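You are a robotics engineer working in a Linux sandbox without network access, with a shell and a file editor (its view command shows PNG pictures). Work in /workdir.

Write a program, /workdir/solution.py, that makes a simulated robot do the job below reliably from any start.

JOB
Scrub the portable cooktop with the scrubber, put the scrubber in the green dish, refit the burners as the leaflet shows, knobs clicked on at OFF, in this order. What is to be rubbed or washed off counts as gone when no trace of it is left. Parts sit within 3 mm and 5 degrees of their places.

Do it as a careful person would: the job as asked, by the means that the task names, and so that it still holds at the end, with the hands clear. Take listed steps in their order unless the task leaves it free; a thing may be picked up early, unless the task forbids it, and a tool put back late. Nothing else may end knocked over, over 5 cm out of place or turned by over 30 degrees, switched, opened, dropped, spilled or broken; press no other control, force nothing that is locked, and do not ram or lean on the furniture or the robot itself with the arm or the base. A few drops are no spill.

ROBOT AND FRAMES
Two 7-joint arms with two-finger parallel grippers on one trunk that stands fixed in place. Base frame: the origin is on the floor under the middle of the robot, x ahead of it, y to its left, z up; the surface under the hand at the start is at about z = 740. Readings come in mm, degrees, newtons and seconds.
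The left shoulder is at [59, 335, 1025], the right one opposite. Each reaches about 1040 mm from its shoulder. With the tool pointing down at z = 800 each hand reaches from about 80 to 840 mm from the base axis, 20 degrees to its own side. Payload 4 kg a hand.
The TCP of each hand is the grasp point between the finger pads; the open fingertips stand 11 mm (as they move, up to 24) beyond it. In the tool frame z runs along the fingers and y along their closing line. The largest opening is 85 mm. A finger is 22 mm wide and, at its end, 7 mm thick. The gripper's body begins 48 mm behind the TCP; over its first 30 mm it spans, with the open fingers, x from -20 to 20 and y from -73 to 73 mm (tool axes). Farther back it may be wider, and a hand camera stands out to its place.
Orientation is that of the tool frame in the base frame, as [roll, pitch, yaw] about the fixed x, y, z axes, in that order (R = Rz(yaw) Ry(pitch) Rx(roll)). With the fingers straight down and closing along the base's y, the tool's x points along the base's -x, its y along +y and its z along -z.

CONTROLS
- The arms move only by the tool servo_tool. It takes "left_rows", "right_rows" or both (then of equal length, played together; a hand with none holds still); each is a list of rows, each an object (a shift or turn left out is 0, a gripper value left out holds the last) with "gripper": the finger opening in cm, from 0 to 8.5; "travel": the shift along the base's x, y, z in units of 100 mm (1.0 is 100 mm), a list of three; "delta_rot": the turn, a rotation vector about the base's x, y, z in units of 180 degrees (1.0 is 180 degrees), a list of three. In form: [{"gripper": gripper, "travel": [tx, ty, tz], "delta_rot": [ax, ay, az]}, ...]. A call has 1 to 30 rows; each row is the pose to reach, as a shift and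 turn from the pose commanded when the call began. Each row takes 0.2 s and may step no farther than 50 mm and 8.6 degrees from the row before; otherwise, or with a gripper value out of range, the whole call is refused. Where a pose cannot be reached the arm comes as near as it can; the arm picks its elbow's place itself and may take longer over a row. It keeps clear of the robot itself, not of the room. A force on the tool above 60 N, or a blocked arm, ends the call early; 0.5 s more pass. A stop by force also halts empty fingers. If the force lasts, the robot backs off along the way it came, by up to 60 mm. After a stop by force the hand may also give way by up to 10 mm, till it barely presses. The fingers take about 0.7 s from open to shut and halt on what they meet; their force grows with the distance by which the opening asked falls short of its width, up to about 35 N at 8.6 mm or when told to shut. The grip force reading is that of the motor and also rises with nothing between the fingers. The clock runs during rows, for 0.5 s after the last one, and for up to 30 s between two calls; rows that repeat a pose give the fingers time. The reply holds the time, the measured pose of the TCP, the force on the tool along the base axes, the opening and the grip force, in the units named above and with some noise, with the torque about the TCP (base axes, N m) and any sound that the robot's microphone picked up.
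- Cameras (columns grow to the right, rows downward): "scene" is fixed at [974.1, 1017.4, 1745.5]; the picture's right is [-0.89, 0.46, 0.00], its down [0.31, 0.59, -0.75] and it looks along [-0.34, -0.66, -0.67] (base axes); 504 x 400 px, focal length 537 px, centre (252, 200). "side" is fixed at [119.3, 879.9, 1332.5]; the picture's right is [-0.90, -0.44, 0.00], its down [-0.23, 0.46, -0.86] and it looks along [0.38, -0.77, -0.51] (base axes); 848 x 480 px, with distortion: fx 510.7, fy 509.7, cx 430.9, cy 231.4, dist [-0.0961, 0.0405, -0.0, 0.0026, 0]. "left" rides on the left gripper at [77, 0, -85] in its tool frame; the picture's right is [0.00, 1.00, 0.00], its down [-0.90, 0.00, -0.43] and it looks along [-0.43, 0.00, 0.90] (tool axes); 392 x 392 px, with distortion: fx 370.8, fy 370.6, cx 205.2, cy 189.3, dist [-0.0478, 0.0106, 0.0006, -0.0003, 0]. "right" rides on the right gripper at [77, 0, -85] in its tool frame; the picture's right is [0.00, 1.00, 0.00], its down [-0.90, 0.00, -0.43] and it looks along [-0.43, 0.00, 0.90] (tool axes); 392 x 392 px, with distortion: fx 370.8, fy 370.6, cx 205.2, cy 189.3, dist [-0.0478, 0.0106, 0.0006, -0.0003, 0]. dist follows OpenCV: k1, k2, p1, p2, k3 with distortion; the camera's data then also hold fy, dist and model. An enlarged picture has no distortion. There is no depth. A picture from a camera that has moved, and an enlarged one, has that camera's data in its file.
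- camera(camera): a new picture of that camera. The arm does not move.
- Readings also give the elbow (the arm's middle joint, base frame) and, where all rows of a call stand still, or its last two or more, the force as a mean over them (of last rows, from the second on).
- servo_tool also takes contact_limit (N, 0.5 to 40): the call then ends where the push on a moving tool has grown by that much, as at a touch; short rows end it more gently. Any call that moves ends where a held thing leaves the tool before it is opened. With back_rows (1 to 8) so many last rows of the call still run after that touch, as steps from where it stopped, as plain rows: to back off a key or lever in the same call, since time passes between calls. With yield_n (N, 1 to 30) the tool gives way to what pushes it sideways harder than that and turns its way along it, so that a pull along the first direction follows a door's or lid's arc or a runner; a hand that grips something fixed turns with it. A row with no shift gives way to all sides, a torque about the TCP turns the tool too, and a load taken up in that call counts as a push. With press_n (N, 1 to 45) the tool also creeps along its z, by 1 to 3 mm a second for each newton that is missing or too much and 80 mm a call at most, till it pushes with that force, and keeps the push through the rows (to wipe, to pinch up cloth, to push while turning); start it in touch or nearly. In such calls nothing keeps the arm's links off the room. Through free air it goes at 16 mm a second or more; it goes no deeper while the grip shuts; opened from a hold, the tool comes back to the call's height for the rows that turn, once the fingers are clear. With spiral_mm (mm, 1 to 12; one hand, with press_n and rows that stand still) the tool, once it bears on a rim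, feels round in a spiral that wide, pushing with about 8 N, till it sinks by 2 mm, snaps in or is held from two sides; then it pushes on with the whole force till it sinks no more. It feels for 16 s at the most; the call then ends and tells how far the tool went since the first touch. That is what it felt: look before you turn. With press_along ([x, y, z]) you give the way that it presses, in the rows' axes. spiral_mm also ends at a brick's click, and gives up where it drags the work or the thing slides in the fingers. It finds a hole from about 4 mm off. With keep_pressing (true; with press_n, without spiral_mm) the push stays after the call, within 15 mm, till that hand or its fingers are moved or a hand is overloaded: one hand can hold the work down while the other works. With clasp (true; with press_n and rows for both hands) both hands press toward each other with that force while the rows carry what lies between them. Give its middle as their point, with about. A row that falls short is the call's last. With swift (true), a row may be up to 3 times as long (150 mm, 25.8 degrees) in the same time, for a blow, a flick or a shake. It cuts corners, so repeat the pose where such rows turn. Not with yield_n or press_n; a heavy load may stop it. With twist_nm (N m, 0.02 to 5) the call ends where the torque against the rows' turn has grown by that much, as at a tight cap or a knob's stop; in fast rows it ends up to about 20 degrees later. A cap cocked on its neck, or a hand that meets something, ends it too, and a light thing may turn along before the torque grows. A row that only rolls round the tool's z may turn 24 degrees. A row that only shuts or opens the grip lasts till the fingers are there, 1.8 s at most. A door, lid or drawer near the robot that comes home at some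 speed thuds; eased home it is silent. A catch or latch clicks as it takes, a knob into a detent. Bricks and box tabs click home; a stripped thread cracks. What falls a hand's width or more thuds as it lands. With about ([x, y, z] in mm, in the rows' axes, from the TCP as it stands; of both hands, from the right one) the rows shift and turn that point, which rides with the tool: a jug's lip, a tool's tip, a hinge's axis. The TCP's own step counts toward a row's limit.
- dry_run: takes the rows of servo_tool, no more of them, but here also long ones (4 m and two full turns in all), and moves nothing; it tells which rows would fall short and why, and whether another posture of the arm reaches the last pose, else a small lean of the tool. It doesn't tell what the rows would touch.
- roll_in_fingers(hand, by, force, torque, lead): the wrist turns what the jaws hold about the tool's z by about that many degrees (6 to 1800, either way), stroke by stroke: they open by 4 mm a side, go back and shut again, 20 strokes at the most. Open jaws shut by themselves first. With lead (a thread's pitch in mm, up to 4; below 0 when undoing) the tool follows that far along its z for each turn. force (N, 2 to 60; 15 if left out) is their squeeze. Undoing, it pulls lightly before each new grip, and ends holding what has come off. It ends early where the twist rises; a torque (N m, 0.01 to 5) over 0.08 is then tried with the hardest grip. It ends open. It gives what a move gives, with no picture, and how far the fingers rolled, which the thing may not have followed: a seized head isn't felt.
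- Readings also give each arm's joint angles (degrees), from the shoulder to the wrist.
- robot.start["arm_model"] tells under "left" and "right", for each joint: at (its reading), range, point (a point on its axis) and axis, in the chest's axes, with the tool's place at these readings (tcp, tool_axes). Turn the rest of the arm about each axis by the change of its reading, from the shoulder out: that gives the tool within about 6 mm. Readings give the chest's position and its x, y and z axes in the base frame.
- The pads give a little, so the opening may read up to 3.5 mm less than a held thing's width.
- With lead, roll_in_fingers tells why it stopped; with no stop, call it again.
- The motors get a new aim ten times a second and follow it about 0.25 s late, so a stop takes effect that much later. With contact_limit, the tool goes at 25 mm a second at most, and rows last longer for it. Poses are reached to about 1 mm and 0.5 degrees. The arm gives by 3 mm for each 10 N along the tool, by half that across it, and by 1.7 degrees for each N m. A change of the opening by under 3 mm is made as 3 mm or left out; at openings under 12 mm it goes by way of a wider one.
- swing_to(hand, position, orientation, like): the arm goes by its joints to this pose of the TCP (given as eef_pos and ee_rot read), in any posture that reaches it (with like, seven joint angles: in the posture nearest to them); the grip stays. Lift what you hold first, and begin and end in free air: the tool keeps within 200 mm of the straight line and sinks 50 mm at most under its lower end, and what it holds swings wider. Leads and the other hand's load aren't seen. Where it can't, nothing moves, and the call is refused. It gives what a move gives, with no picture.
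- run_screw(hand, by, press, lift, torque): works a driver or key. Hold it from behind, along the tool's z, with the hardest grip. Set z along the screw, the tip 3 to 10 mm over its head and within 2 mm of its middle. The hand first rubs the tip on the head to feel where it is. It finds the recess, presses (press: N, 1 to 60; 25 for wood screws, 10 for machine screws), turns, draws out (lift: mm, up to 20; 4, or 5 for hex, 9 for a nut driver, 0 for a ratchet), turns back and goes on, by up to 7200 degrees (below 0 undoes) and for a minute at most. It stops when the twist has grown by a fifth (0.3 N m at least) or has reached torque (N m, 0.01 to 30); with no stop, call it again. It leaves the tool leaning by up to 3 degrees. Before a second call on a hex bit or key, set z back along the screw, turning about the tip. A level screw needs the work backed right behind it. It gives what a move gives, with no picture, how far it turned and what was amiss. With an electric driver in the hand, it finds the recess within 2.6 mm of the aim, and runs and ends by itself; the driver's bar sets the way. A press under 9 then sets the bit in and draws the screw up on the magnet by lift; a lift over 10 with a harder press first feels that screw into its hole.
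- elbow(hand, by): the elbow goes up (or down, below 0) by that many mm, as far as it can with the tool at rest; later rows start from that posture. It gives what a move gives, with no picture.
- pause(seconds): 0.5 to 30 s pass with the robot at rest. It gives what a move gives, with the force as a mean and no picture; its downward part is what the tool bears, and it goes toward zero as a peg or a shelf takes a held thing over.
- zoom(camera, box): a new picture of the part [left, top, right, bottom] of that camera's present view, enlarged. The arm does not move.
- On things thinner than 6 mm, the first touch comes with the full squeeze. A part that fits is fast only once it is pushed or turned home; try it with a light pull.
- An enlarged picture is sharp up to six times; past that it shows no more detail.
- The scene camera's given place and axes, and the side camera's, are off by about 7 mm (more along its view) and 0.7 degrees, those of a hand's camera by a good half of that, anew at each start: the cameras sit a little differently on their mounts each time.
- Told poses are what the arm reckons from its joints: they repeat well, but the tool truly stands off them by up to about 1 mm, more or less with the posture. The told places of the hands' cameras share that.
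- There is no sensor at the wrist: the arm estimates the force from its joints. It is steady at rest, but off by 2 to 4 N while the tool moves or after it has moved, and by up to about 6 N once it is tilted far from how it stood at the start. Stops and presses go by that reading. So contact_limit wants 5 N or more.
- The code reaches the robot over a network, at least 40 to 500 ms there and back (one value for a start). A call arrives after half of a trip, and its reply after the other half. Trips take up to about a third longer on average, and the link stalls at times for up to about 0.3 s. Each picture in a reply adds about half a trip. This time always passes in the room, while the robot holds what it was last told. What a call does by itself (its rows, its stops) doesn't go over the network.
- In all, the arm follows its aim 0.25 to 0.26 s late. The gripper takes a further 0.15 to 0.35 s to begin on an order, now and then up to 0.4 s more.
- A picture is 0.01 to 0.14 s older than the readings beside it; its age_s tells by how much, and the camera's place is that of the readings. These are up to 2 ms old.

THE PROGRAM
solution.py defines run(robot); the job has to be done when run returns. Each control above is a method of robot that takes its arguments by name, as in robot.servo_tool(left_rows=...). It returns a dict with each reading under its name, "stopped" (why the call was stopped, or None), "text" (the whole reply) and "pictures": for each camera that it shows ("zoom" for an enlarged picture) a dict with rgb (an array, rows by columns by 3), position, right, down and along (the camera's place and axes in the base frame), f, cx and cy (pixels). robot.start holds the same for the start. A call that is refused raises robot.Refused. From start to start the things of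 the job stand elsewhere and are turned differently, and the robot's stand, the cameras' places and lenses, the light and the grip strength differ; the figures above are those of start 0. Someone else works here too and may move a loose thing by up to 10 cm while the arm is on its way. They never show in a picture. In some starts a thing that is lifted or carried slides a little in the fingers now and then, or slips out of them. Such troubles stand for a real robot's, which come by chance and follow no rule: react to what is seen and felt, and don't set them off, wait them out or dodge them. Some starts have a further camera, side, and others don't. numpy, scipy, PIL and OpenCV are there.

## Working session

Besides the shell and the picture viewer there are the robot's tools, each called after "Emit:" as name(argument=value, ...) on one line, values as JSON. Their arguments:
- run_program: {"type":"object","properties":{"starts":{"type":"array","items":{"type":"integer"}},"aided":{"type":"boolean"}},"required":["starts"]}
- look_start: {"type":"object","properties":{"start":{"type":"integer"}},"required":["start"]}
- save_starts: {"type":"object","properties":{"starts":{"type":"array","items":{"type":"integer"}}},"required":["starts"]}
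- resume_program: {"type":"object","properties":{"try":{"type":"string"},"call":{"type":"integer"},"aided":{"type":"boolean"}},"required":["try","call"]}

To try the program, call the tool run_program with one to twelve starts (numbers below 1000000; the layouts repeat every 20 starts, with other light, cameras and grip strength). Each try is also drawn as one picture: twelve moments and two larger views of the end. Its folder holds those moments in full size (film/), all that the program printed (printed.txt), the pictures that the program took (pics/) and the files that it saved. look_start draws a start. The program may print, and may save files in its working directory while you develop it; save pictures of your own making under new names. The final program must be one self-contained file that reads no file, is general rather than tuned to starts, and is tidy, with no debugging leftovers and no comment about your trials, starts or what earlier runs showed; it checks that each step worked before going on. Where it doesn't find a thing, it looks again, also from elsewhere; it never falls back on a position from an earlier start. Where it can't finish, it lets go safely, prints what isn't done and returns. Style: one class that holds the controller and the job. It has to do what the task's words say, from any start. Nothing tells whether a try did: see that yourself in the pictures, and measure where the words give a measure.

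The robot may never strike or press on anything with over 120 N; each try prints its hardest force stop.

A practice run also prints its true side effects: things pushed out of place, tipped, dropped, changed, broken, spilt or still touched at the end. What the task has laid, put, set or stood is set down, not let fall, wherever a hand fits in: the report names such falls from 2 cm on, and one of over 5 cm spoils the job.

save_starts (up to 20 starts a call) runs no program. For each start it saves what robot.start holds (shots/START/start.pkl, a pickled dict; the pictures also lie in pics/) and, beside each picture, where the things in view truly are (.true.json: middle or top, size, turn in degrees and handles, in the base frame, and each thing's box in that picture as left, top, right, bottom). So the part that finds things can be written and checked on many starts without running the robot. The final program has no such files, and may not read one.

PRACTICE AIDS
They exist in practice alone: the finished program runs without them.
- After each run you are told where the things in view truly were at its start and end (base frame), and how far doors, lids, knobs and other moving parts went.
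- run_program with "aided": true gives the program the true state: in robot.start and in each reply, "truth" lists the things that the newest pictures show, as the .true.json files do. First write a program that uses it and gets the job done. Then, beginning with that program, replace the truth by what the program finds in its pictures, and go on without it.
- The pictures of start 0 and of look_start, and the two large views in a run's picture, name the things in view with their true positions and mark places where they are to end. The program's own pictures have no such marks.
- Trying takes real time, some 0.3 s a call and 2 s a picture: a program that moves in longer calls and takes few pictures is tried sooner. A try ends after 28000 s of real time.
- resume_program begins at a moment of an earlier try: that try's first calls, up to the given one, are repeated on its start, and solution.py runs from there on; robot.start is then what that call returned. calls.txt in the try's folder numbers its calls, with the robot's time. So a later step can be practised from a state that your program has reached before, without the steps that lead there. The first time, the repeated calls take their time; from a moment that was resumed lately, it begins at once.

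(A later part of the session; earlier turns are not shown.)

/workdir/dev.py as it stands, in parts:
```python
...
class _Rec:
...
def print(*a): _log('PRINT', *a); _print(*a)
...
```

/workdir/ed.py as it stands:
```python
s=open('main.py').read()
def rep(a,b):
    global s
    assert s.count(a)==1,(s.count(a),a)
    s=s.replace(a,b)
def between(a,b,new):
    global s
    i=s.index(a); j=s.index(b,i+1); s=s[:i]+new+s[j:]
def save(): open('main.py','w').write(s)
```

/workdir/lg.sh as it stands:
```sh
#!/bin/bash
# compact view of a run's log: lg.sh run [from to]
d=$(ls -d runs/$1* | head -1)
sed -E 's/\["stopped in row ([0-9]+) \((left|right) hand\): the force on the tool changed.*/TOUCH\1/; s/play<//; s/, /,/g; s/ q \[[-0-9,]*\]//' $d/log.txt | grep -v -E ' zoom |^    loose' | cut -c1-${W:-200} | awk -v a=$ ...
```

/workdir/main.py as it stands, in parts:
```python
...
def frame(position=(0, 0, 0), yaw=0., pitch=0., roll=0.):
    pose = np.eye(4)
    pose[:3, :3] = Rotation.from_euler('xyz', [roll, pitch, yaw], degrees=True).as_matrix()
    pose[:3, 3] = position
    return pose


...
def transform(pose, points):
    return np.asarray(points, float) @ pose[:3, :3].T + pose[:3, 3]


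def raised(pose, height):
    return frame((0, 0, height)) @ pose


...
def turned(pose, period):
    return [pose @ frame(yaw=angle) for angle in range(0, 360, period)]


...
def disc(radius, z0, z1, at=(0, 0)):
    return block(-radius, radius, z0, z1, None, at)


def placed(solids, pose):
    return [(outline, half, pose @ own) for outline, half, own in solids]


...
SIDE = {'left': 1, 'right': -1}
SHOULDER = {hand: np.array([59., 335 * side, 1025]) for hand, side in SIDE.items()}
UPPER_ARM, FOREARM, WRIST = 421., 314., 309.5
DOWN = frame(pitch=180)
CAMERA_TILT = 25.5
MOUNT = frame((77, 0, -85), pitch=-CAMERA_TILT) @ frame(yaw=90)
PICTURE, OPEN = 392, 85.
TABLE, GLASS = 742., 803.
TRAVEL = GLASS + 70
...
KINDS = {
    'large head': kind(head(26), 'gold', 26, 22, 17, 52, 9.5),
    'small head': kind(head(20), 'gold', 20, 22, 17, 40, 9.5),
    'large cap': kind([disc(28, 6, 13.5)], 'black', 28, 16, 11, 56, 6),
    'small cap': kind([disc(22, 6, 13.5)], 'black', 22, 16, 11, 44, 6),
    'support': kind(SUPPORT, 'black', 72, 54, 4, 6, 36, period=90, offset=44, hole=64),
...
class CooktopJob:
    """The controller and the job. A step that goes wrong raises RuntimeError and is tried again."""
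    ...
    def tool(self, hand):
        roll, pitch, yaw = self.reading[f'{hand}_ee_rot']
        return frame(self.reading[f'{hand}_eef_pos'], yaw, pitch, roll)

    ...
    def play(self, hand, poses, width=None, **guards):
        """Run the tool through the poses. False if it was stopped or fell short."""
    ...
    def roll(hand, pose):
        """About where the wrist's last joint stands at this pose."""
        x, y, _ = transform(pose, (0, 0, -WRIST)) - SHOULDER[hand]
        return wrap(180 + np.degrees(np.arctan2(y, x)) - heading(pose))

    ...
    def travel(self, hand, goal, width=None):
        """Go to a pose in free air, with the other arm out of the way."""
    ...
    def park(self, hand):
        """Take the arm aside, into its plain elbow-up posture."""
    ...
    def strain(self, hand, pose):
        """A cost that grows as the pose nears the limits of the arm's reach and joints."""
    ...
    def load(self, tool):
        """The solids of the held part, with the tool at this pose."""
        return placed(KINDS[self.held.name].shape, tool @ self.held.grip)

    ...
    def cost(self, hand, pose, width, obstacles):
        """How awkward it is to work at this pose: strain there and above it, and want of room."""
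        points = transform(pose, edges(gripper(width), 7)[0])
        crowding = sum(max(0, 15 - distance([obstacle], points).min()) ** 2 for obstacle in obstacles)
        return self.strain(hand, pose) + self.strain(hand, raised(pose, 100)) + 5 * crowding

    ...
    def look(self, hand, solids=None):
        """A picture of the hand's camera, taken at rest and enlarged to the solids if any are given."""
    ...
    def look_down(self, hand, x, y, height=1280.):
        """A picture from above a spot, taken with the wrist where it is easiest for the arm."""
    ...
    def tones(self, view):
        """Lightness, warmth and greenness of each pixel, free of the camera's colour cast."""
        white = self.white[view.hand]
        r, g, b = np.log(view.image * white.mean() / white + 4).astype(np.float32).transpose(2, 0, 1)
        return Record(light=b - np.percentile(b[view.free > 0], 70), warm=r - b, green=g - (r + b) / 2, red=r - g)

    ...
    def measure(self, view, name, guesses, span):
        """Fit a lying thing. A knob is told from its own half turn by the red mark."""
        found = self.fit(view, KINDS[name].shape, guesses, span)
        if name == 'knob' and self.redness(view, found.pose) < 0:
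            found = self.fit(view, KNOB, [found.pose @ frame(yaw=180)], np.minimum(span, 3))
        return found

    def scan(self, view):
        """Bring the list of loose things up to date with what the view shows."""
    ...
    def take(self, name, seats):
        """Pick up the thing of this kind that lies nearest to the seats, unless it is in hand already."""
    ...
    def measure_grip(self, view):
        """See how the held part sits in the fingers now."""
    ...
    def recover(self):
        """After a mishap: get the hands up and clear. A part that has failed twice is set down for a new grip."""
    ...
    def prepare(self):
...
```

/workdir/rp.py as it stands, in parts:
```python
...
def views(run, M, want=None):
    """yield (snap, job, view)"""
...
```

Emit:
run_program(starts=[112,113,114,115,116,117,118,119,120,121,122,124])

```text
start 112: the program ran to its end; ended at 435 s after 263 calls; force stops 0; side effects: none; picture: runs/013_start112/film.png
truly, at the start (base frame, mm): scrubber middle [569.0, -397.0, 762.0], turned 35.0 degrees; portable cooktop middle [493.0, 105.0, 783.0], turned -91.0 degrees; green dish top [635.0, -161.0, 749.0], turned -90.0 degrees; large burner head middle [553.0, 499.0, 755.0], turned -96.0 degrees; large burner cap middle [542.0, 405.0, 752.0], turned -96.0 degrees; pan support middle [429.0, 462.0, 771.0], turned -96.0 degrees; small burner head middle [547.0, -167.0, 755.0], turned -90.0 degrees; small burner cap middle [547.0, -262.0, 752.0], turned -90.0 degrees; pan support middle [428.0, -218.0, 771.0], turned -90.0 degrees; burner knob middle [628.0, 525.0, 758.0], turned -154.0 degrees; burner knob middle [625.0, 395.0, 758.0], turned -61.0 degrees; knob tray middle [515.0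, 453.0, 745.0], turned -96.0 degrees; scrubber tray middle [515.0, -217.0, 745.0], turned -90.0 degrees; portable cooktop leaflet middle [841.0, 150.0, 873.0], turned -88.0 degrees; green dish middle [635.0, -161.0, 752.0], turned -90.0 degrees
truly, at the end (base frame, mm): scrubber middle [635.0, -161.0, 771.0], turned 105.0 degrees; portable cooktop middle [493.0, 105.0, 783.0], turned -91.0 degrees; green dish top [635.0, -161.0, 749.0], turned -90.0 degrees; large burner head middle [529.0, 205.0, 822.0], turned -127.0 degrees; large burner cap middle [528.0, 205.0, 835.0], turned -112.0 degrees; pan support middle [529.0, 205.0, 830.0], turned -91.0 degrees; small burner head middle [526.0, 5.0, 822.0], turned -90.0 degrees; small burner cap middle [526.0, 5.0, 835.0], turned -73.0 degrees; pan support middle [526.0, 4.0, 830.0], turned -91.0 degrees; burner knob middle [396.0, -39.0, 820.0], turned -90.0 degrees; burner knob middle [399.0, 251.0, 820.0], turned -90.0 degrees; knob tray middle [515.0, 453.0, 745.0], turned -96.0 degrees; scrubber tray middle [515.0, -217.0, 745.0], turned -90.0 degrees; green dish middle [635.0, -161.0, 752.0], turned -90.0 degrees
fit the small cap on the small burner: the small cap is no longer where it was
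The job is done.

start 113: the program ran to its end; ended at 426 s after 252 calls; force stops 0; side effects: none; picture: runs/013_start113/film.png
truly, at the start (base frame, mm): scrubber middle [506.0, -405.0, 766.0], turned -2.0 degrees; portable cooktop middle [417.0, 9.0, 783.0], turned -92.0 degrees; green dish top [527.0, -279.0, 749.0], turned -93.0 degrees; large burner head middle [434.0, 385.0, 755.0], turned -88.0 degrees; large burner cap middle [451.0, 288.0, 752.0], turned 2.0 degrees; pan support middle [317.0, 331.0, 771.0], turned -88.0 degrees; small burner head middle [450.0, -292.0, 755.0], turned 2.0 degrees; small burner cap middle [424.0, -353.0, 752.0], turned -8.0 degrees; pan support middle [318.0, -324.0, 771.0], turned -93.0 degrees; burner knob middle [511.0, 505.0, 754.0], turned -36.0 degrees; burner knob middle [515.0, 392.0, 758.0], turned 78.0 degrees; green dish middle [527.0, -279.0, 752.0], turned -93.0 degrees; scrubber tray middle [405.0, -328.0, 745.0], turned -93.0 degrees; knob tray middle [404.0, 334.0, 745.0], turned -88.0 degrees; portable cooktop leaflet middle [753.0, 52.0, 873.0], turned -98.0 degrees
truly, at the end (base frame, mm): scrubber middle [527.0, -279.0, 771.0], turned 90.0 degrees; portable cooktop middle [417.0, 9.0, 783.0], turned -92.0 degrees; green dish top [527.0, -279.0, 749.0], turned -93.0 degrees; large burner head middle [455.0, 107.0, 822.0], turned -135.0 degrees; large burner cap middle [455.0, 107.0, 835.0], turned -30.0 degrees; pan support middle [454.0, 107.0, 830.0], turned -2.0 degrees; small burner head middle [448.0, -92.0, 822.0], turned -15.0 degrees; small burner cap middle [448.0, -92.0, 835.0], turned 5.0 degrees; pan support middle [447.0, -93.0, 830.0], turned -92.0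 degrees; burner knob middle [316.0, -133.0, 820.0], turned -92.0 degrees; burner knob middle [326.0, 157.0, 820.0], turned -92.0 degrees; green dish middle [527.0, -279.0, 752.0], turned -93.0 degrees; scrubber tray middle [405.0, -328.0, 745.0], turned -93.0 degrees; knob tray middle [404.0, 334.0, 745.0], turned -88.0 degrees
The job is done.

start 114: the program ran to its end; ended at 503 s after 274 calls; force stops 0; side effects: none; picture: runs/013_start114/film.png
truly, at the start (base frame, mm): scrubber middle [414.0, -467.0, 762.0], turned 33.0 degrees; portable cooktop middle [377.0, 66.0, 783.0], turned -91.0 degrees; green dish top [546.0, -211.0, 749.0], turned -93.0 degrees; large burner head middle [436.0, 434.0, 755.0], turned -90.0 degrees; large burner cap middle [436.0, 339.0, 752.0], turned -90.0 degrees; pan support middle [317.0, 384.0, 771.0], turned -90.0 degrees; small burner head middle [458.0, -212.0, 755.0], turned -93.0 degrees; small burner cap middle [453.0, -307.0, 752.0], turned -93.0 degrees; pan support middle [344.0, -265.0, 771.0], turned -90.0 degrees; burner knob middle [637.0, 482.0, 754.0], turned 99.0 degrees; burner knob middle [519.0, 338.0, 758.0], turned -55.0 degrees; scrubber tray middle [423.0, -260.0, 745.0], turned -93.0 degrees; green dish middle [546.0, -211.0, 752.0], turned -93.0 degrees; knob tray middle [404.0, 384.0, 745.0], turned -90.0 degrees; portable cooktop leaflet middle [726.0, 118.0, 873.0], turned -81.0 degrees
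truly, at the end (base frame, mm): scrubber middle [546.0, -211.0, 771.0], turned 105.0 degrees; portable cooktop middle [377.0, 66.0, 783.0], turned -91.0 degrees; green dish top [546.0, -211.0, 749.0], turned -93.0 degrees; large burner head middle [413.0, 165.0, 822.0], turned -136.0 degrees; large burner cap middle [413.0, 165.0, 835.0], turned -76.0 degrees; pan support middle [413.0, 164.0, 830.0], turned -91.0 degrees; small burner head middle [409.0, -35.0, 822.0], turned -90.0 degrees; small burner cap middle [409.0, -35.0, 835.0], turned -79.0 degrees; pan support middle [409.0, -35.0, 830.0], turned -91.0 degrees; burner knob middle [278.0, -77.0, 820.0], turned -91.0 degrees; burner knob middle [283.0, 212.0, 820.0], turned -91.0 degrees; knob tray middle [404.0, 384.0, 745.0], turned -90.0 degrees; scrubber tray middle [423.0, -260.0, 745.0], turned -93.0 degrees; green dish middle [546.0, -211.0, 752.0], turned -93.0 degrees
fit the knob on the small stem: the knob is no longer where it was
The job is done.

start 115: the program ran to its end; ended at 476 s after 253 calls; force stops 0; side effects: none; picture: runs/013_start115/film.png
truly, at the start (base frame, mm): scrubber middle [641.0, -495.0, 762.0], turned -94.0 degrees; portable cooktop middle [387.0, -44.0, 783.0], turned -91.0 degrees; green dish top [532.0, -315.0, 749.0], turned -90.0 degrees; large burner head middle [444.0, 340.0, 755.0], turned -85.0 degrees; large burner cap middle [452.0, 245.0, 752.0], turned -85.0 degrees; pan support middle [330.0, 280.0, 771.0], turned -85.0 degrees; small burner head middle [444.0, -320.0, 755.0], turned -90.0 degrees; small burner cap middle [445.0, -379.0, 752.0], turned 0.0 degrees; pan support middle [325.0, -370.0, 771.0], turned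 -90.0 degrees; burner knob middle [522.0, 377.0, 758.0], turned 36.0 degrees; burner knob middle [535.0, 209.0, 758.0], turned 55.0 degrees; scrubber tray middle [412.0, -370.0, 745.0], turned -90.0 degrees; green dish middle [532.0, -315.0, 752.0], turned -90.0 degrees; portable cooktop leaflet middle [748.0, -76.0, 873.0], turned -79.0 degrees; knob tray middle [417.0, 287.0, 745.0], turned -85.0 degrees
truly, at the end (base frame, mm): scrubber middle [532.0, -314.0, 771.0], turned -90.0 degrees; portable cooktop middle [387.0, -44.0, 783.0], turned -91.0 degrees; green dish top [532.0, -315.0, 749.0], turned -90.0 degrees; large burner head middle [424.0, 55.0, 822.0], turned -116.0 degrees; large burner cap middle [424.0, 54.0, 835.0], turned -102.0 degrees; pan support middle [423.0, 54.0, 830.0], turned -1.0 degrees; small burner head middle [420.0, -146.0, 822.0], turned -136.0 degrees; small burner cap middle [419.0, -145.0, 835.0], turned 13.0 degrees; pan support middle [420.0, -146.0, 830.0], turned -1.0 degrees; burner knob middle [288.0, -187.0, 820.0], turned -91.0 degrees; burner knob middle [294.0, 103.0, 820.0], turned -91.0 degrees; green dish middle [532.0, -315.0, 752.0], turned -90.0 degrees; scrubber tray middle [412.0, -370.0, 745.0], turned -90.0 degrees; knob tray middle [417.0, 287.0, 745.0], turned -85.0 degrees
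The job is done.

start 116: the program ran to its end; ended at 430 s after 250 calls; force stops 0; side effects: none; picture: runs/013_start116/film.png
truly, at the start (base frame, mm): scrubber middle [525.0, -303.0, 766.0], turned -148.0 degrees; portable cooktop middle [440.0, 96.0, 783.0], turned -90.0 degrees; green dish top [548.0, -181.0, 749.0], turned -92.0 degrees; large burner head middle [440.0, 481.0, 755.0], turned -89.0 degrees; large burner cap middle [442.0, 386.0, 752.0], turned -89.0 degrees; pan support middle [322.0, 429.0, 771.0], turned -89.0 degrees; small burner head middle [460.0, -183.0, 755.0], turned -92.0 degrees; small burner cap middle [457.0, -278.0, 752.0], turned -92.0 degrees; pan support middle [340.0, -230.0, 771.0], turned -92.0 degrees; burner knob middle [720.0, 458.0, 754.0], turned 133.0 degrees; burner knob middle [546.0, 363.0, 758.0], turned 53.0 degrees; green dish middle [548.0, -181.0, 752.0], turned -92.0 degrees; scrubber tray middle [427.0, -232.0, 745.0], turned -92.0 degrees; knob tray middle [409.0, 430.0, 745.0], turned -89.0 degrees; portable cooktop leaflet middle [733.0, 149.0, 873.0], turned -84.0 degrees
truly, at the end (base frame, mm): scrubber middle [549.0, -181.0, 771.0], turned -75.0 degrees; portable cooktop middle [440.0, 96.0, 783.0], turned -90.0 degrees; green dish top [548.0, -181.0, 749.0], turned -92.0 degrees; large burner head middle [475.0, 196.0, 822.0], turned -119.0 degrees; large burner cap middle [474.0, 196.0, 835.0], turned -119.0 degrees; pan support middle [474.0, 196.0, 830.0], turned -90.0 degrees; small burner head middle [474.0, -4.0, 822.0], turned -92.0 degrees; small burner cap middle [474.0, -5.0, 835.0], turned -92.0 degrees; pan support middle [474.0, -5.0, 830.0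], turned 0.0 degrees; burner knob middle [344.0, -49.0, 820.0], turned -90.0 degrees; burner knob middle [344.0, 241.0, 820.0], turned -90.0 degrees; knob tray middle [409.0, 430.0, 745.0], turned -89.0 degrees; scrubber tray middle [427.0, -232.0, 745.0], turned -92.0 degrees; green dish middle [548.0, -181.0, 752.0], turned -92.0 degrees
The job is done.

start 117: the program ran to its end; ended at 461 s after 255 calls; force stops 0; side effects: none; picture: runs/013_start117/film.png
truly, at the start (base frame, mm): scrubber middle [631.0, -371.0, 766.0], turned -83.0 degrees; portable cooktop middle [558.0, 19.0, 783.0], turned -91.0 degrees; green dish top [618.0, -262.0, 749.0], turned -83.0 degrees; large burner head middle [532.0, 387.0, 755.0], turned -90.0 degrees; large burner cap middle [532.0, 292.0, 752.0], turned -90.0 degrees; pan support middle [413.0, 337.0, 771.0], turned -90.0 degrees; small burner head middle [531.0, -278.0, 755.0], turned -83.0 degrees; small burner cap middle [562.0, -351.0, 752.0], turned 8.0 degrees; pan support middle [419.0, -342.0, 771.0], turned -83.0 degrees; burner knob middle [679.0, 483.0, 754.0], turned 116.0 degrees; burner knob middle [615.0, 293.0, 758.0], turned -55.0 degrees; scrubber tray middle [505.0, -331.0, 745.0], turned -83.0 degrees; knob tray middle [500.0, 337.0, 745.0], turned -90.0 degrees; green dish middle [618.0, -262.0, 752.0], turned -83.0 degrees
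truly, at the end (base frame, mm): scrubber middle [618.0, -262.0, 771.0], turned -75.0 degrees; portable cooktop middle [558.0, 19.0, 783.0], turned -91.0 degrees; green dish top [618.0, -262.0, 749.0], turned -83.0 degrees; large burner head middle [595.0, 118.0, 822.0], turned -106.0 degrees; large burner cap middle [595.0, 118.0, 835.0], turned -61.0 degrees; pan support middle [595.0, 118.0, 830.0], turned -92.0 degrees; small burner head middle [591.0, -82.0, 822.0], turned -69.0 degrees; small burner cap middle [590.0, -82.0, 835.0], turned 22.0 degrees; pan support middle [590.0, -83.0, 830.0], turned -1.0 degrees; burner knob middle [459.0, -124.0, 820.0], turned -91.0 degrees; burner knob middle [465.0, 166.0, 820.0], turned -92.0 degrees; scrubber tray middle [505.0, -331.0, 745.0], turned -83.0 degrees; knob tray middle [500.0, 337.0, 745.0], turned -90.0 degrees; green dish middle [618.0, -262.0, 752.0], turned -83.0 degrees
The job is done.

start 118: the program ran to its end; ended at 329 s after 199 calls; force stops 0; side effects: none; picture: runs/013_start118/film.png
truly, at the start (base frame, mm): scrubber middle [570.0, -407.0, 766.0], turned -64.0 degrees; portable cooktop middle [424.0, -37.0, 783.0], turned -93.0 degrees; green dish top [574.0, -306.0, 749.0], turned -87.0 degrees; large burner head middle [494.0, 340.0, 755.0], turned -90.0 degrees; large burner cap middle [494.0, 245.0, 752.0], turned -90.0 degrees; pan support middle [375.0, 290.0, 771.0], turned -90.0 degrees; small burner head middle [486.0, -315.0, 755.0], turned -87.0 degrees; small burner cap middle [491.0, -410.0, 752.0], turned -87.0 degrees; pan support middle [370.0, -371.0, 771.0], turned -87.0 degrees; burner knob middle [604.0, 357.0, 758.0], turned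 81.0 degrees; burner knob middle [575.0, 272.0, 758.0], turned 134.0 degrees; scrubber tray middle [457.0, -367.0, 745.0], turned -87.0 degrees; green dish middle [574.0, -306.0, 752.0], turned -87.0 degrees; knob tray middle [462.0, 290.0, 745.0], turned -90.0 degrees
truly, at the end (base frame, mm): scrubber middle [568.0, -406.0, 766.0], turned -64.0 degrees; portable cooktop middle [424.0, -37.0, 783.0], turned -93.0 degrees; green dish top [574.0, -306.0, 749.0], turned -87.0 degrees; large burner head middle [494.0, 340.0, 755.0], turned -90.0 degrees; large burner cap middle [494.0, 245.0, 752.0], turned -90.0 degrees; pan support middle [375.0, 290.0, 771.0], turned -90.0 degrees; small burner head middle [486.0, -315.0, 755.0], turned -87.0 degrees; small burner cap middle [491.0, -410.0, 752.0], turned -87.0 degrees; pan support middle [370.0, -371.0, 771.0], turned -87.0 degrees; burner knob middle [604.0, 357.0, 758.0], turned 81.0 degrees; burner knob middle [575.0, 272.0, 758.0], turned 134.0 degrees; scrubber tray middle [457.0, -367.0, 745.0], turned -87.0 degrees; green dish middle [574.0, -306.0, 752.0], turned -87.0 degrees; knob tray middle [462.0, 290.0, 745.0], turned -90.0 degrees
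scrub the cooktop: the scrubbing was stopped
scrub the cooktop: the scrubbing was stopped
scrub the cooktop: the scrubbing was stopped
scrub the cooktop: the scrubbing was stopped
scrub the cooktop: the scrubbing was stopped
scrub the cooktop: the scrubbing was stopped
scrub the cooktop: the scrubbing was stopped
scrub the cooktop: the scrubbing was stopped
Not done: scrub the cooktop; put the scrubber in the dish; leave no marks; fit the small head on the small burner; fit the large head on the large burner; fit the large cap on the large burner; fit the small cap on the small burner; fit the support on the small burner; fit the support on the large burner; fit the knob on the large stem; fit the knob on the small stem

start 119: the program ran to its end; ended at 528 s after 269 calls; force stops 0; side effects: none; picture: runs/013_start119/film.png
truly, at the start (base frame, mm): scrubber middle [533.0, -380.0, 766.0], turned -90.0 degrees; portable cooktop middle [414.0, 13.0, 783.0], turned -92.0 degrees; green dish top [534.0, -270.0, 749.0], turned -90.0 degrees; large burner head middle [453.0, 399.0, 755.0], turned -91.0 degrees; large burner cap middle [451.0, 304.0, 752.0], turned -91.0 degrees; pan support middle [333.0, 351.0, 771.0], turned -91.0 degrees; small burner head middle [446.0, -274.0, 755.0], turned -90.0 degrees; small burner cap middle [445.0, -369.0, 752.0], turned -90.0 degrees; pan support middle [326.0, -323.0, 771.0], turned -90.0 degrees; burner knob middle [545.0, 422.0, 758.0], turned -147.0 degrees; burner knob middle [567.0, 306.0, 758.0], turned -159.0 degrees; green dish middle [534.0, -270.0, 752.0], turned -90.0 degrees; scrubber tray middle [413.0, -323.0, 745.0], turned -90.0 degrees; portable cooktop leaflet middle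 [742.0, -32.0, 873.0], turned -88.0 degrees; knob tray middle [420.0, 349.0, 745.0], turned -91.0 degrees
truly, at the end (base frame, mm): scrubber middle [534.0, -270.0, 771.0], turned -75.0 degrees; portable cooktop middle [414.0, 13.0, 783.0], turned -92.0 degrees; green dish top [534.0, -270.0, 749.0], turned -91.0 degrees; large burner head middle [451.0, 113.0, 822.0], turned -137.0 degrees; large burner cap middle [451.0, 113.0, 835.0], turned -123.0 degrees; pan support middle [451.0, 112.0, 830.0], turned -92.0 degrees; small burner head middle [445.0, -88.0, 822.0], turned -90.0 degrees; small burner cap middle [446.0, -88.0, 835.0], turned -77.0 degrees; pan support middle [445.0, -88.0, 830.0], turned -91.0 degrees; burner knob middle [314.0, -129.0, 820.0], turned -91.0 degrees; burner knob middle [322.0, 161.0, 820.0], turned -92.0 degrees; green dish middle [534.0, -270.0, 752.0], turned -91.0 degrees; scrubber tray middle [413.0, -323.0, 745.0], turned -90.0 degrees; knob tray middle [420.0, 349.0, 745.0], turned -91.0 degrees
fit the small head on the small burner: the small head slipped out of the fingers
The job is done.

start 120: the program ran to its end; ended at 445 s after 248 calls; force stops 0; side effects: none; picture: runs/013_start120/film.png
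truly, at the start (base frame, mm): scrubber middle [472.0, -365.0, 762.0], turned 135.0 degrees; portable cooktop middle [562.0, 100.0, 783.0], turned -90.0 degrees; green dish top [683.0, -221.0, 749.0], turned -178.0 degrees; large burner head middle [575.0, 497.0, 755.0], turned -88.0 degrees; large burner cap middle [578.0, 402.0, 752.0], turned -88.0 degrees; pan support middle [458.0, 443.0, 771.0], turned -88.0 degrees; small burner head middle [594.0, -170.0, 755.0], turned -90.0 degrees; small burner cap middle [592.0, -247.0, 752.0], turned -81.0 degrees; pan support middle [475.0, -220.0, 771.0], turned -90.0 degrees; burner knob middle [658.0, 494.0, 758.0], turned -123.0 degrees; burner knob middle [669.0, 368.0, 758.0], turned -152.0 degrees; scrubber tray middle [562.0, -220.0, 745.0], turned -90.0 degrees; green dish middle [683.0, -221.0, 752.0], turned -178.0 degrees
truly, at the end (base frame, mm): scrubber middle [684.0, -221.0, 771.0], turned 105.0 degrees; portable cooktop middle [562.0, 100.0, 783.0], turned -90.0 degrees; green dish top [683.0, -221.0, 749.0], turned -178.0 degrees; large burner head middle [596.0, 200.0, 822.0], turned -118.0 degrees; large burner cap middle [596.0, 200.0, 835.0], turned -103.0 degrees; pan support middle [596.0, 200.0, 830.0], turned -90.0 degrees; small burner head middle [596.0, 1.0, 822.0], turned -106.0 degrees; small burner cap middle [596.0, 0.0, 835.0], turned -81.0 degrees; pan support middle [597.0, 0.0, 830.0], turned -1.0 degrees; burner knob middle [466.0, -45.0, 820.0], turned -90.0 degrees; burner knob middle [466.0, 245.0, 820.0], turned -90.0 degrees; knob tray middle [545.0, 445.0, 745.0], turned -88.0 degrees; scrubber tray middle [562.0, -220.0, 745.0], turned -90.0 degrees; green dish middle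 [683.0, -221.0, 752.0], turned -178.0 degrees
The job is done.

start 121: the program ran to its end; ended at 438 s after 249 calls; force stops 0; side effects: none; picture: runs/013_start121/film.png
truly, at the start (base frame, mm): scrubber middle [504.0, -355.0, 766.0], turned -13.0 degrees; portable cooktop middle [459.0, 66.0, 783.0], turned -91.0 degrees; green dish top [506.0, -216.0, 749.0], turned -92.0 degrees; large burner head middle [444.0, 440.0, 755.0], turned -90.0 degrees; large burner cap middle [444.0, 345.0, 752.0], turned -90.0 degrees; pan support middle [325.0, 390.0, 771.0], turned -90.0 degrees; small burner head middle [426.0, -228.0, 755.0], turned -91.0 degrees; small burner cap middle [424.0, -323.0, 752.0], turned -91.0 degrees; pan support middle [306.0, -276.0, 771.0], turned -91.0 degrees; burner knob middle [558.0, 557.0, 754.0], turned -89.0 degrees; burner knob middle [515.0, 371.0, 758.0], turned -65.0 degrees; green dish middle [506.0, -216.0, 752.0], turned -92.0 degrees; scrubber tray middle [393.0, -278.0, 745.0], turned -91.0 degrees; knob tray middle [412.0, 390.0, 745.0], turned -90.0 degrees
truly, at the end (base frame, mm): scrubber middle [506.0, -216.0, 771.0], turned -75.0 degrees; portable cooktop middle [459.0, 66.0, 783.0], turned -91.0 degrees; green dish top [506.0, -216.0, 749.0], turned -92.0 degrees; large burner head middle [495.0, 166.0, 822.0], turned -120.0 degrees; large burner cap middle [495.0, 166.0, 835.0], turned -106.0 degrees; pan support middle [494.0, 165.0, 830.0], turned -91.0 degrees; small burner head middle [492.0, -34.0, 822.0], turned -92.0 degrees; small burner cap middle [492.0, -33.0, 835.0], turned -83.0 degrees; pan support middle [492.0, -35.0, 830.0], turned -90.0 degrees; burner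 knob middle [361.0, -78.0, 820.0], turned -90.0 degrees; burner knob middle [365.0, 212.0, 820.0], turned -90.0 degrees; knob tray middle [412.0, 390.0, 745.0], turned -90.0 degrees; scrubber tray middle [393.0, -278.0, 745.0], turned -91.0 degrees; green dish middle [506.0, -216.0, 752.0], turned -92.0 degrees
The job is done.

start 122: the program did not end by itself; ended at 368 s after 213 calls; force stops 0; side effects: none; picture: runs/013_start122/film.png
truly, at the start (base frame, mm): scrubber middle [601.0, -293.0, 766.0], turned -143.0 degrees; portable cooktop middle [447.0, 113.0, 783.0], turned -94.0 degrees; green dish top [581.0, -160.0, 749.0], turned -87.0 degrees; large burner head middle [494.0, 490.0, 755.0], turned -90.0 degrees; large burner cap middle [494.0, 395.0, 752.0], turned -90.0 degrees; pan support middle [375.0, 440.0, 771.0], turned -90.0 degrees; small burner head middle [494.0, -170.0, 755.0], turned -87.0 degrees; small burner cap middle [499.0, -265.0, 752.0], turned -87.0 degrees; pan support middle [378.0, -226.0, 771.0], turned -87.0 degrees; burner knob middle [557.0, 525.0, 758.0], turned 74.0 degrees; burner knob middle [597.0, 418.0, 758.0], turned 95.0 degrees; knob tray middle [462.0, 440.0, 745.0], turned -90.0 degrees; scrubber tray middle [465.0, -222.0, 745.0], turned -87.0 degrees; green dish middle [581.0, -160.0, 752.0], turned -87.0 degrees; portable cooktop leaflet middle [769.0, 58.0, 873.0], turned -89.0 degrees
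truly, at the end (base frame, mm): scrubber middle [581.0, -160.0, 771.0], turned -75.0 degrees; portable cooktop middle [447.0, 113.0, 783.0], turned -94.0 degrees; green dish top [581.0, -160.0, 749.0], turned -87.0 degrees; large burner head middle [488.0, 210.0, 822.0], turned -124.0 degrees; large burner cap middle [488.0, 210.0, 835.0], turned -124.0 degrees; pan support middle [487.0, 210.0, 830.0], turned -94.0 degrees; small burner head middle [474.0, 11.0, 822.0], turned -91.0 degrees; small burner cap middle [474.0, 10.0, 835.0], turned -91.0 degrees; pan support middle [473.0, 10.0, 830.0], turned -94.0 degrees; burner knob middle [557.0, 525.0, 758.0], turned 74.0 degrees; burner knob middle [597.0, 418.0, 758.0], turned 95.0 degrees; knob tray middle [462.0, 440.0, 745.0], turned -90.0 degrees; scrubber tray middle [465.0, -222.0, 745.0], turned -87.0 degrees; portable cooktop leaflet middle [769.0, 58.0, 873.0], turned -89.0 degrees; green dish middle [581.0, -160.0, 752.0], turned -87.0 degrees

start 124: the program ran to its end; ended at 462 s after 274 calls; force stops 0; side effects: none; picture: runs/013_start124/film.png
truly, at the start (base frame, mm): scrubber middle [551.0, -380.0, 762.0], turned -97.0 degrees; portable cooktop middle [447.0, 112.0, 783.0], turned -87.0 degrees; green dish top [582.0, -165.0, 749.0], turned -90.0 degrees; large burner head middle [494.0, 490.0, 755.0], turned -90.0 degrees; large burner cap middle [494.0, 395.0, 752.0], turned -90.0 degrees; pan support middle [375.0, 440.0, 771.0], turned -90.0 degrees; small burner head middle [494.0, -170.0, 755.0], turned -90.0 degrees; small burner cap middle [511.0, -250.0, 752.0], turned -117.0 degrees; pan support middle [375.0, -220.0, 771.0], turned -90.0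 degrees; burner knob middle [526.0, 625.0, 754.0], turned 123.0 degrees; burner knob middle [607.0, 414.0, 758.0], turned 142.0 degrees; scrubber tray middle [462.0, -220.0, 745.0], turned -90.0 degrees; knob tray middle [462.0, 440.0, 745.0], turned -90.0 degrees; green dish middle [582.0, -165.0, 752.0], turned -90.0 degrees; portable cooktop leaflet middle [782.0, 146.0, 873.0], turned -84.0 degrees
truly, at the end (base frame, mm): scrubber middle [582.0, -166.0, 771.0], turned -75.0 degrees; portable cooktop middle [447.0, 112.0, 783.0], turned -87.0 degrees; green dish top [582.0, -165.0, 749.0], turned -90.0 degrees; large burner head middle [478.0, 214.0, 822.0], turned -118.0 degrees; large burner cap middle [478.0, 213.0, 835.0], turned -115.0 degrees; pan support middle [477.0, 213.0, 830.0], turned -88.0 degrees; small burner head middle [486.0, 14.0, 822.0], turned -88.0 degrees; small burner cap middle [486.0, 13.0, 835.0], turned -115.0 degrees; pan support middle [485.0, 13.0, 830.0], turned -87.0 degrees; burner knob middle [358.0, -37.0, 820.0], turned -87.0 degrees; burner knob middle [345.0, 253.0, 820.0], turned -88.0 degrees; knob tray middle [462.0, 440.0, 745.0], turned -90.0 degrees; scrubber tray middle [462.0, -220.0, 745.0], turned -90.0 degrees; green dish middle [582.0, -165.0, 752.0], turned -90.0 degrees
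fit the support on the large burner: the support slipped out of the fingers
The job is done.
```

```bash
cd /workdir; ls runs/013_start122; tail -4 runs/013_start122/calls.txt; cat runs/013_start122/printed.txt | tail; W=330 ./lg.sh 013_start118 | grep -B8 -m1 'PRINT.*:'; grep -E '^#(5[5-9]|6[0-9]|7[0-2]) .*play' runs/013_start118/log.txt | sed -E 's/.* q (\[[^]]*\]).*/\1/' | tr '\n' ' '
```

```text
calls.txt
film
film.png
pics
printed.txt
solution.py
210 365.4 s servo_tool
211 366.6 s servo_tool
212 367.7 s pause
213 367.8 s zoom
    fit measure_grip rub [300.7,-115.4,842.5,0.2,0.1,176.9] d [0.0,0.3,1.3,-0.0,0.2,0.0] match 0.67
    fit measure_grip rub [300.6,-115.4,842.4,0.2,-0.1,176.9] d [0.1,0.3,1.2,0.0,0.0,0.0] match 0.67
#63 112.2 move<lower r 2 [301.1,-114.6,857.0] [179.8,0.1,-3.1] F [0.8,-2.2,-0.9] w 22.1 
#64 114.3 move<lower r 7 [300.8,-115.3,841.9] [179.8,0.2,-3.0] F [0.9,-1.6,0.4] w 22.1 TOUCH7
    LOWER scrubber -0.2 [-0.3,-0.9,-0.2,-0.2,0.0,-0.1]
#65 115.6 rub<scrub r 3 [301.1,-115.2,841.8] [179.8,0.1,-3.1] F [-0.5,-3.8,14.8] w 22.1 
#66 116.8 rub<scrub r 20 [304.1,-66.6,841.6] [-179.5,0.1,-3.2] F [-2.8,1.1,12.6] w 22.1 ['right hand out of reach,approached as far as the arm can: row 3 (row 3: joint 1 at its end (1 is at the shoulder); short by 18.0 mm and 0.0 degrees)']
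#67 118.0 move<rise r 3 [303.6,-69.5,876.5] [-179.9,0.1,-3.0] F [0.3,-0.8,0.5] w 22.1 
PRINT scrub the cooktop: the scrubbing was stopped
[147, -50, 143, 92, 37, 49, 6] [147, -50, 143, 92, 37, 49, 6] [147, -48, 142, 91, 35, 51, 7] [175, -24, 124, 124, 28, 45, -72] [175, -30, 122, 126, 38, 43, -82] [175, -34, 119, 127, 45, 44, -89] [175, -34, 119, 127, 45, 44, -89] [176, -51, 102, 121, 59, 61, -109] [173, -56, 89, 119, 59, 74, -111] [171, -51, 83, 114, 52, 80, -107] [165, -55, 85, 124, 58, 74, -110] [167, -57, 88, 126, 62, 71, -112] 
```

```bash
cd /workdir && free -m; cat /sys/fs/cgroup/memory.max /sys/fs/cgroup/memory.peak /sys/fs/cgroup/memory.events 2>/dev/null; nproc; cat > a4.py <<'E'
import main as M, rp, tracemalloc, time, numpy as np
for s,J,v in rp.views('013_start124',M,lambda s:s['n']>150 and s['n']<235):
    tracemalloc.start(); t=time.process_time()
    w=s['who']
    if 'confirm' in w or ('take' in w and v.focal>400):
        name='support' if s['n']>170 else 'small cap'
        J.measure(v,name,[M.raised(v.tool@M.KINDS[name].grip,-70)],(5,5,5,0,0,8*(name=='support')))
    elif 'line_up' in w: J.measure_grip(v)
    else: J.scan(v)
    print(s['n'],w,tracemalloc.get_traced_memory()[1]>>20,'MB',round(time.process_time()-t,1)); tracemalloc.stop()
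E
python a4.py
```

```text
               total        used        free      shared  buff/cache   available
Mem:            3984         349        3565          13         291        3635
Swap:              0           0           0
2
154 take<refit 17 MB 0.1
160 line_up<refit 88 MB 0.3
166 confirm<refit 17 MB 0.1
169 take<refit 73 MB 2.9
173 take<refit 118 MB 7.2
179 line_up<refit 23 MB 0.2
185 confirm<refit 291 MB 0.8
190 take<refit 72 MB 2.3
194 take<refit 117 MB 6.4
203 look_down<survey 37 MB 1.8
206 take<refit 73 MB 2.5
210 take<refit 111 MB 8.5
216 line_up<refit 22 MB 0.2
222 confirm<refit 287 MB 0.8
226 take<refit 61 MB 1.7
230 take<refit 58 MB 0.2
```

```bash
cd /workdir && dmesg 2>/dev/null | tail -3; grep -E '^#(3[6-9]|4[0-9]|5[0-9]|60) .*play' runs/013_start118/log.txt | sed -E 's/play<//; s/ F .* q / /; s/, /,/g' | cut -c1-130; cat > a5.py <<'E'
import glob,re,numpy as np,collections,main as M
rows=[]
for f in sorted(glob.glob('runs/01[2-9]*/log.txt')):
    if '118' in f: continue
    for l in open(f):
        m=re.match(r'#(\d+) \S+ (\S+) ([lr]) \d+ (\[.*?\]) (\[.*?\]).* q (\[.*?\])',l)
        if m: rows.append((f[5:17],int(m[1]),m[2],m[3],eval(m[4]),eval(m[5]),eval(m[6])))
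Q=np.array([r[6] for r in rows]); print(len(Q)); print(np.percentile(Q,[0,.5,5,50,95,99.5,100],axis=0))
bad=collections.Counter((r[0],r[2][-22:]) for r in rows if max(abs(r[6][0]),abs(r[6][2]))>110 or abs(r[6][6])>160 or r[6][1]<-5 or r[6][3]>138)
print(sorted(bad.items()))
E
python a5.py
```

```text
#37 66.9 travel<calibrate r 4 [479.7,-39.2,1022.8] [179.9,-0.1,-54.9] [52,30,30,73,-15,80,-77] 
#40 73.0 travel<look_down r 10 [468.0,-369.1,1169.8] [180.0,-25.2,-60.3] [49,5,42,85,20,81,-69] 
#43 82.4 travel<look_down r 20 [376.2,-67.7,1077.8] [-179.9,-25.4,96.3] [137,-26,89,100,7,63,50] 
#44 83.6 travel<look_down r 3 [362.7,-22.5,1063.0] [-179.9,-25.6,120.0] [156,-37,94,92,15,72,61] 
#47 86.4 travel<look_down r 2 [357.2,-101.5,1063.6] [179.8,-25.7,119.9] [139,-37,87,98,13,74,67] 
#50 91.2 travel<take r 13 [569.6,-406.4,907.9] [-179.7,-0.1,25.4] [143,-41,135,85,30,65,12] 
#53 97.4 travel<take r 1 [568.6,-407.1,907.5] [180.0,0.1,26.9] [144,-40,136,85,29,65,14] 
#54 98.7 move<take r 3 [568.5,-407.2,822.5] [180.0,0.1,26.9] [146,-47,141,90,34,54,10] 
#57 103.1 move<take r 8 [568.5,-407.0,782.3] [180.0,0.1,25.3] [147,-50,143,92,37,49,6] 
#58 105.0 jaws<take r 1 [568.6,-407.0,782.3] [180.0,0.1,25.3] [147,-50,143,92,37,49,6] 
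#59 106.2 move<take r 3 [568.1,-407.5,802.8] [180.0,0.0,25.3] [147,-48,142,91,35,51,7] 
#60 109.8 travel<rub r 14 [300.7,-114.7,881.6] [179.9,0.1,-3.1] [175,-24,124,124,28,45,-72] 
2755
[[ -49.    -49.    -76.     21.    -47.     11.   -130.  ]
 [ -28.    -15.23  -47.     43.77  -40.     22.   -108.23]
 [ -15.     11.    -21.     61.    -25.     30.    -66.  ]
 [  21.     33.      8.     91.     -6.     55.      5.  ]
 [  61.     51.     36.    122.     17.     84.    107.  ]
 [  83.     61.23   65.23  133.23   33.     92.    121.23]
 [ 152.     67.    106.    137.     53.    105.    131.  ]]
[(('012_start105', 'play<park<travel'), 1), (('012_start105', 'play<travel<look_down'), 1), (('012_start123', 'play<park<travel'), 1), (('012_start123', 'play<travel<look_down'), 1), (('013_start113', 'play<park<travel'), 1), (('013_start113', 'play<travel<look_down'), 2), (('013_start114', 'play<park<travel'), 1), (('013_start114', 'play<travel<look_down'), 1), (('013_start115', 'play<park<travel'), 1), (('013_start115', 'play<travel<look_down'), 3), (('013_start119', 'play<park<travel'), 1), (('013_start119', 'play<travel<look_down'), 2)]
```

```bash
cd /workdir && cat >> a5.py <<'E'
from main import *
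def nominal(hand,pose):
    x,y,z=transform(pose,(0,0,-WRIST))-SHOULDER[hand]; s=np.clip(norm([x,y,z]),150,734)
    upper=np.arctan2(z,np.hypot(x,y))+np.arccos((UPPER_ARM**2+s**2-FOREARM**2)/(2*UPPER_ARM*s))
    return 90-np.degrees(upper),np.hypot(x,y),z
import collections
B=collections.defaultdict(list)
for r in rows:
    h={'l':'left','r':'right'}[r[3]]; P=frame(r[4],r[5][2],r[5][1],r[5][0]); n=nominal(h,P)
    B[int(n[0]//5*5)].append((max(abs(r[6][0]),abs(r[6][2])),r[6][1],n[1]))
for k in sorted(B): a=np.array(B[k]); print(k,len(a),'max q1/q3',np.percentile(a[:,0],[50,90,100]),'q2',a[:,1].min(),'horiz',a[:,2].min().round(),a[:,2].max().round())
print(nominal('right',frame([376.2,-67.7,1077.8],96.3,-25.4,180)),nominal('right',frame([468.0,-369.1,1169.8],-60.3,-25.2,180)))
E
python a5.py | tail -16
```

```text
-5 7 max q1/q3 [67.  70.8 75. ] q2 -20.0 horiz 286.0 312.0
0 16 max q1/q3 [ 38.  89. 133.] q2 -35.0 horiz 314.0 348.0
5 70 max q1/q3 [40.5 68.  84. ] q2 -39.0 horiz 254.0 387.0
10 136 max q1/q3 [ 36.   68.5 152. ] q2 -43.0 horiz 253.0 421.0
15 250 max q1/q3 [15.5 50.  83. ] q2 14.0 horiz 274.0 456.0
20 360 max q1/q3 [ 18.  47. 121.] q2 -49.0 horiz 286.0 487.0
25 297 max q1/q3 [26. 51. 79.] q2 24.0 horiz 292.0 523.0
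30 423 max q1/q3 [28. 50. 66.] q2 29.0 horiz 366.0 549.0
35 415 max q1/q3 [25.  54.6 85. ] q2 34.0 horiz 366.0 583.0
40 359 max q1/q3 [25.  49.2 83. ] q2 39.0 horiz 440.0 611.0
45 244 max q1/q3 [28.  46.4 71. ] q2 44.0 horiz 501.0 628.0
50 124 max q1/q3 [33. 49. 67.] q2 49.0 horiz 560.0 647.0
55 34 max q1/q3 [14.  56.1 62. ] q2 54.0 horiz 609.0 674.0
60 17 max q1/q3 [43. 61. 61.] q2 60.0 horiz 658.0 681.0
65 2 max q1/q3 [31. 31. 31.] q2 67.0 horiz 681.0 682.0
(np.float64(7.644263792537629), np.float64(358.31342213282585), np.float64(332.3822731411915)) (np.float64(5.319527240234834), np.float64(352.97991965461216), np.float64(424.8439727382331))
```

```bash
cd /workdir && python - <<'E'
from ed import rep,between,save
between("    def look_down(self","    def tones(",'''    def look_at(self, hand, point, reach=540., solids=None, yaws=range(0, 360, 30), slants=(0, 9, 18)):
        """A picture of a point from about this far above it, with the wrist where it is easiest for the arm."""
        rig = frame(pitch=CAMERA_TILT - (15 if self.held else 8)) @ DOWN @ frame(-MOUNT[:3, 3])
        obstacles = [] if self.cooktop is None else self.obstacles()
        options = []
        for yaw, slant, nearer in product(yaws, slants, (0, .1, .2)):
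            pose = frame(point, yaw, -slant) @ raised(rig, reach * (1 - nearer))
            turn = self.roll(hand, pose) - self.roll(hand, self.aim[hand])
            options.append((self.cost(hand, pose, OPEN, obstacles) + 400 * nearer + 2 * slant + abs(turn) / 5, pose))
        self.travel(hand, min(options, key=lambda option: option[0])[1], None if self.held else OPEN)
        return self.look(hand, solids)

''')
rep("view = self.look_down(hand, x, y)\n            grey","view = self.look_at(hand, (x, y, TABLE))\n            grey")
rep("self.look_down(hand, x + 150, y + aside)","self.look_at(hand, (x + 190, y + aside, TABLE))")
rep("self.scan(self.look_down(hand, x, y))","self.scan(self.look_at(hand, (x, y, TABLE)))")
rep("""            x, y, _ = transform(self.cooktop, (*spot, 0))
            view = self.look_down(hand, x, y, GLASS + 370)""","""            view = self.look_at(hand, transform(self.cooktop, (*spot, 0)), 370)""")
rep("(np.degrees(upper) - 78) / 3)","2 * (np.degrees(upper) - 74))")
rep("return self.strain(hand, pose) + self.strain(hand, raised(pose, 100)) + 5 * crowding",
    "return self.strain(hand, pose) + self.strain(hand, raised(pose, max(0, TRAVEL + 70 - pose[2, 3]))) + 5 * crowding")
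rep("""        for other in self.busy - {hand}:
            self.park(other)
""","""        for other in list(self.busy):
            shoulder = self.reading[f'{other}_joint angles'][:3]
            if other != hand or max(map(abs, shoulder)) > 100 or shoulder[1] < 0:
                self.park(other)
""")
rep('"""Go to a pose in free air, with the other arm out of the way."""','"""Go to a pose in free air, with the other arm out of the way and this one\'s shoulder not wound up."""')
rep("step = max(min(size / 25, span[:3].max() / 4), 1.5 / scale)","step = max(min(size / 25, span[:3].max() / 2.9), 1.5 / scale)")
save()
E
cat > x1.py <<'E'

# ---- experiment: let parts go at odd places and take pictures of them
def run(robot):
    rec = _Rec(robot); J = CooktopJob(rec)
    rng = np.random.default_rng(int(abs(robot.start['pictures']['scene']['position'][0] * 1000)))
    TN = {'scrubber': 'scrubber', 'small head': 'small burner head', 'large head': 'large burner head', 'small cap': 'small burner cap', 'large cap': 'large burner cap', 'support': 'pan support', 'knob': 'burner knob'}
    try:
        J.prepare(); dropped = []
        for name in ['small head', 'large head', 'large cap', 'small cap', 'knob', 'knob', 'scrubber', 'support', 'support']:
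            try:
                J.loose = [t for t in J.loose if all(norm(t.pose[:2, 3] - d) > 45 for d in dropped)]
                J.take(name, turned(J.cooktop, 45)); hand = J.held.hand; side = SIDE[hand]
                r = KINDS[name].radius
                v = side * (191 + rng.uniform(-.8, .6) * r) if rng.random() < .45 else side * rng.uniform(20, 170)
                part = J.aim[hand] @ J.held.grip
                goal = J.cooktop @ frame((rng.uniform(-130, 50), v, 70)); goal[:3, :3] = part[:3, :3]
                goal = goal @ inv(J.held.grip)
                J.travel(hand, frame((0, 25 * side, 0)) @ goal); J.held = None
                J.play(hand, [frame((0, (25 - 20 * i) * side, 0)) @ goal for i in range(1, 5)], OPEN)
                at = (goal @ KINDS[name].grip)[:3, 3]
                J.look_at(hand, (at[0], at[1], TABLE))
                tr = [t for t in rec.calls[-1][2]['truth'] if t['name'] == TN[name]]
                mid = min((np.array(t['middle']) for t in tr), key=lambda m: norm(m[:2] - at[:2]) + 1e3 * any(norm(m[:2] - d) < 3 for d in dropped))
                dropped.append(mid[:2]); n0 = len(rec.calls)
                az = np.degrees(np.arctan2(*(mid - SHOULDER[hand])[1::-1]))
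                for d in (-60, 60):
                    J.look_at(hand, mid, 260 + r, placed([disc(r * 1.5, -r / 2, r / 2)], frame(mid)), [az + 180 + d], [24])
                print('DROP', name, n0, np.round(at).tolist(), mid.tolist())
            except (RuntimeError, ValueError) as e:
                print(name, e); J.recover()
    finally:
        st = dict(robot.start); st['pictures'] = {k: {a: b for a, b in p.items() if a != 'rgb'} for k, p in st['pictures'].items()}
        _pk.dump(_SNAP, open('snap.pkl', 'wb')); _pk.dump((st, rec.calls), open('rec.pkl', 'wb')); open('log.txt', 'w').write('\n'.join(_LOG) + '\n')
E
sed -i 's/^def print(\*a): _log(.PRINT., \*a); _print(\*a)/def print(*a): _log("PRINT", *a); (a[0] != "DROP") and _print(*a)/' dev.py
cat main.py dev.py x1.py > solution.py; python - <<'E'
import pickle
st,c=pickle.load(open('/workdir/runs/010_start0/rec.pkl','rb')); print(c[4][2]['truth'][:2])
E
```

```text
[{'name': 'scrubber', 'centre': [472.0, -365.0, 762.0], 'size': [50.0, 50.0, 45.0], 'yaw': 135.0, 'tilt': 0, 'foot_top_z': [740.0, 785.0]}, {'name': 'portable cooktop', 'centre': [562.0, 100.0, 783.0], 'size': [378.0, 274.0, 87.0], 'yaw': -90.0, 'tilt': 0, 'foot_top_z': [740.0, 827.0]}]
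```

```bash
cd /workdir && sed -i "s/np.array(t\['middle'\])/np.array(t['centre'])/; s/mid.tolist())$/mid.tolist(), [(t['tilt'], t['yaw'], t['foot_top_z']) for t in tr if t['centre'] == mid.tolist()])/" x1.py && cat main.py dev.py x1.py > solution.py && python -c "import solution"
```

```text
(no output)
```

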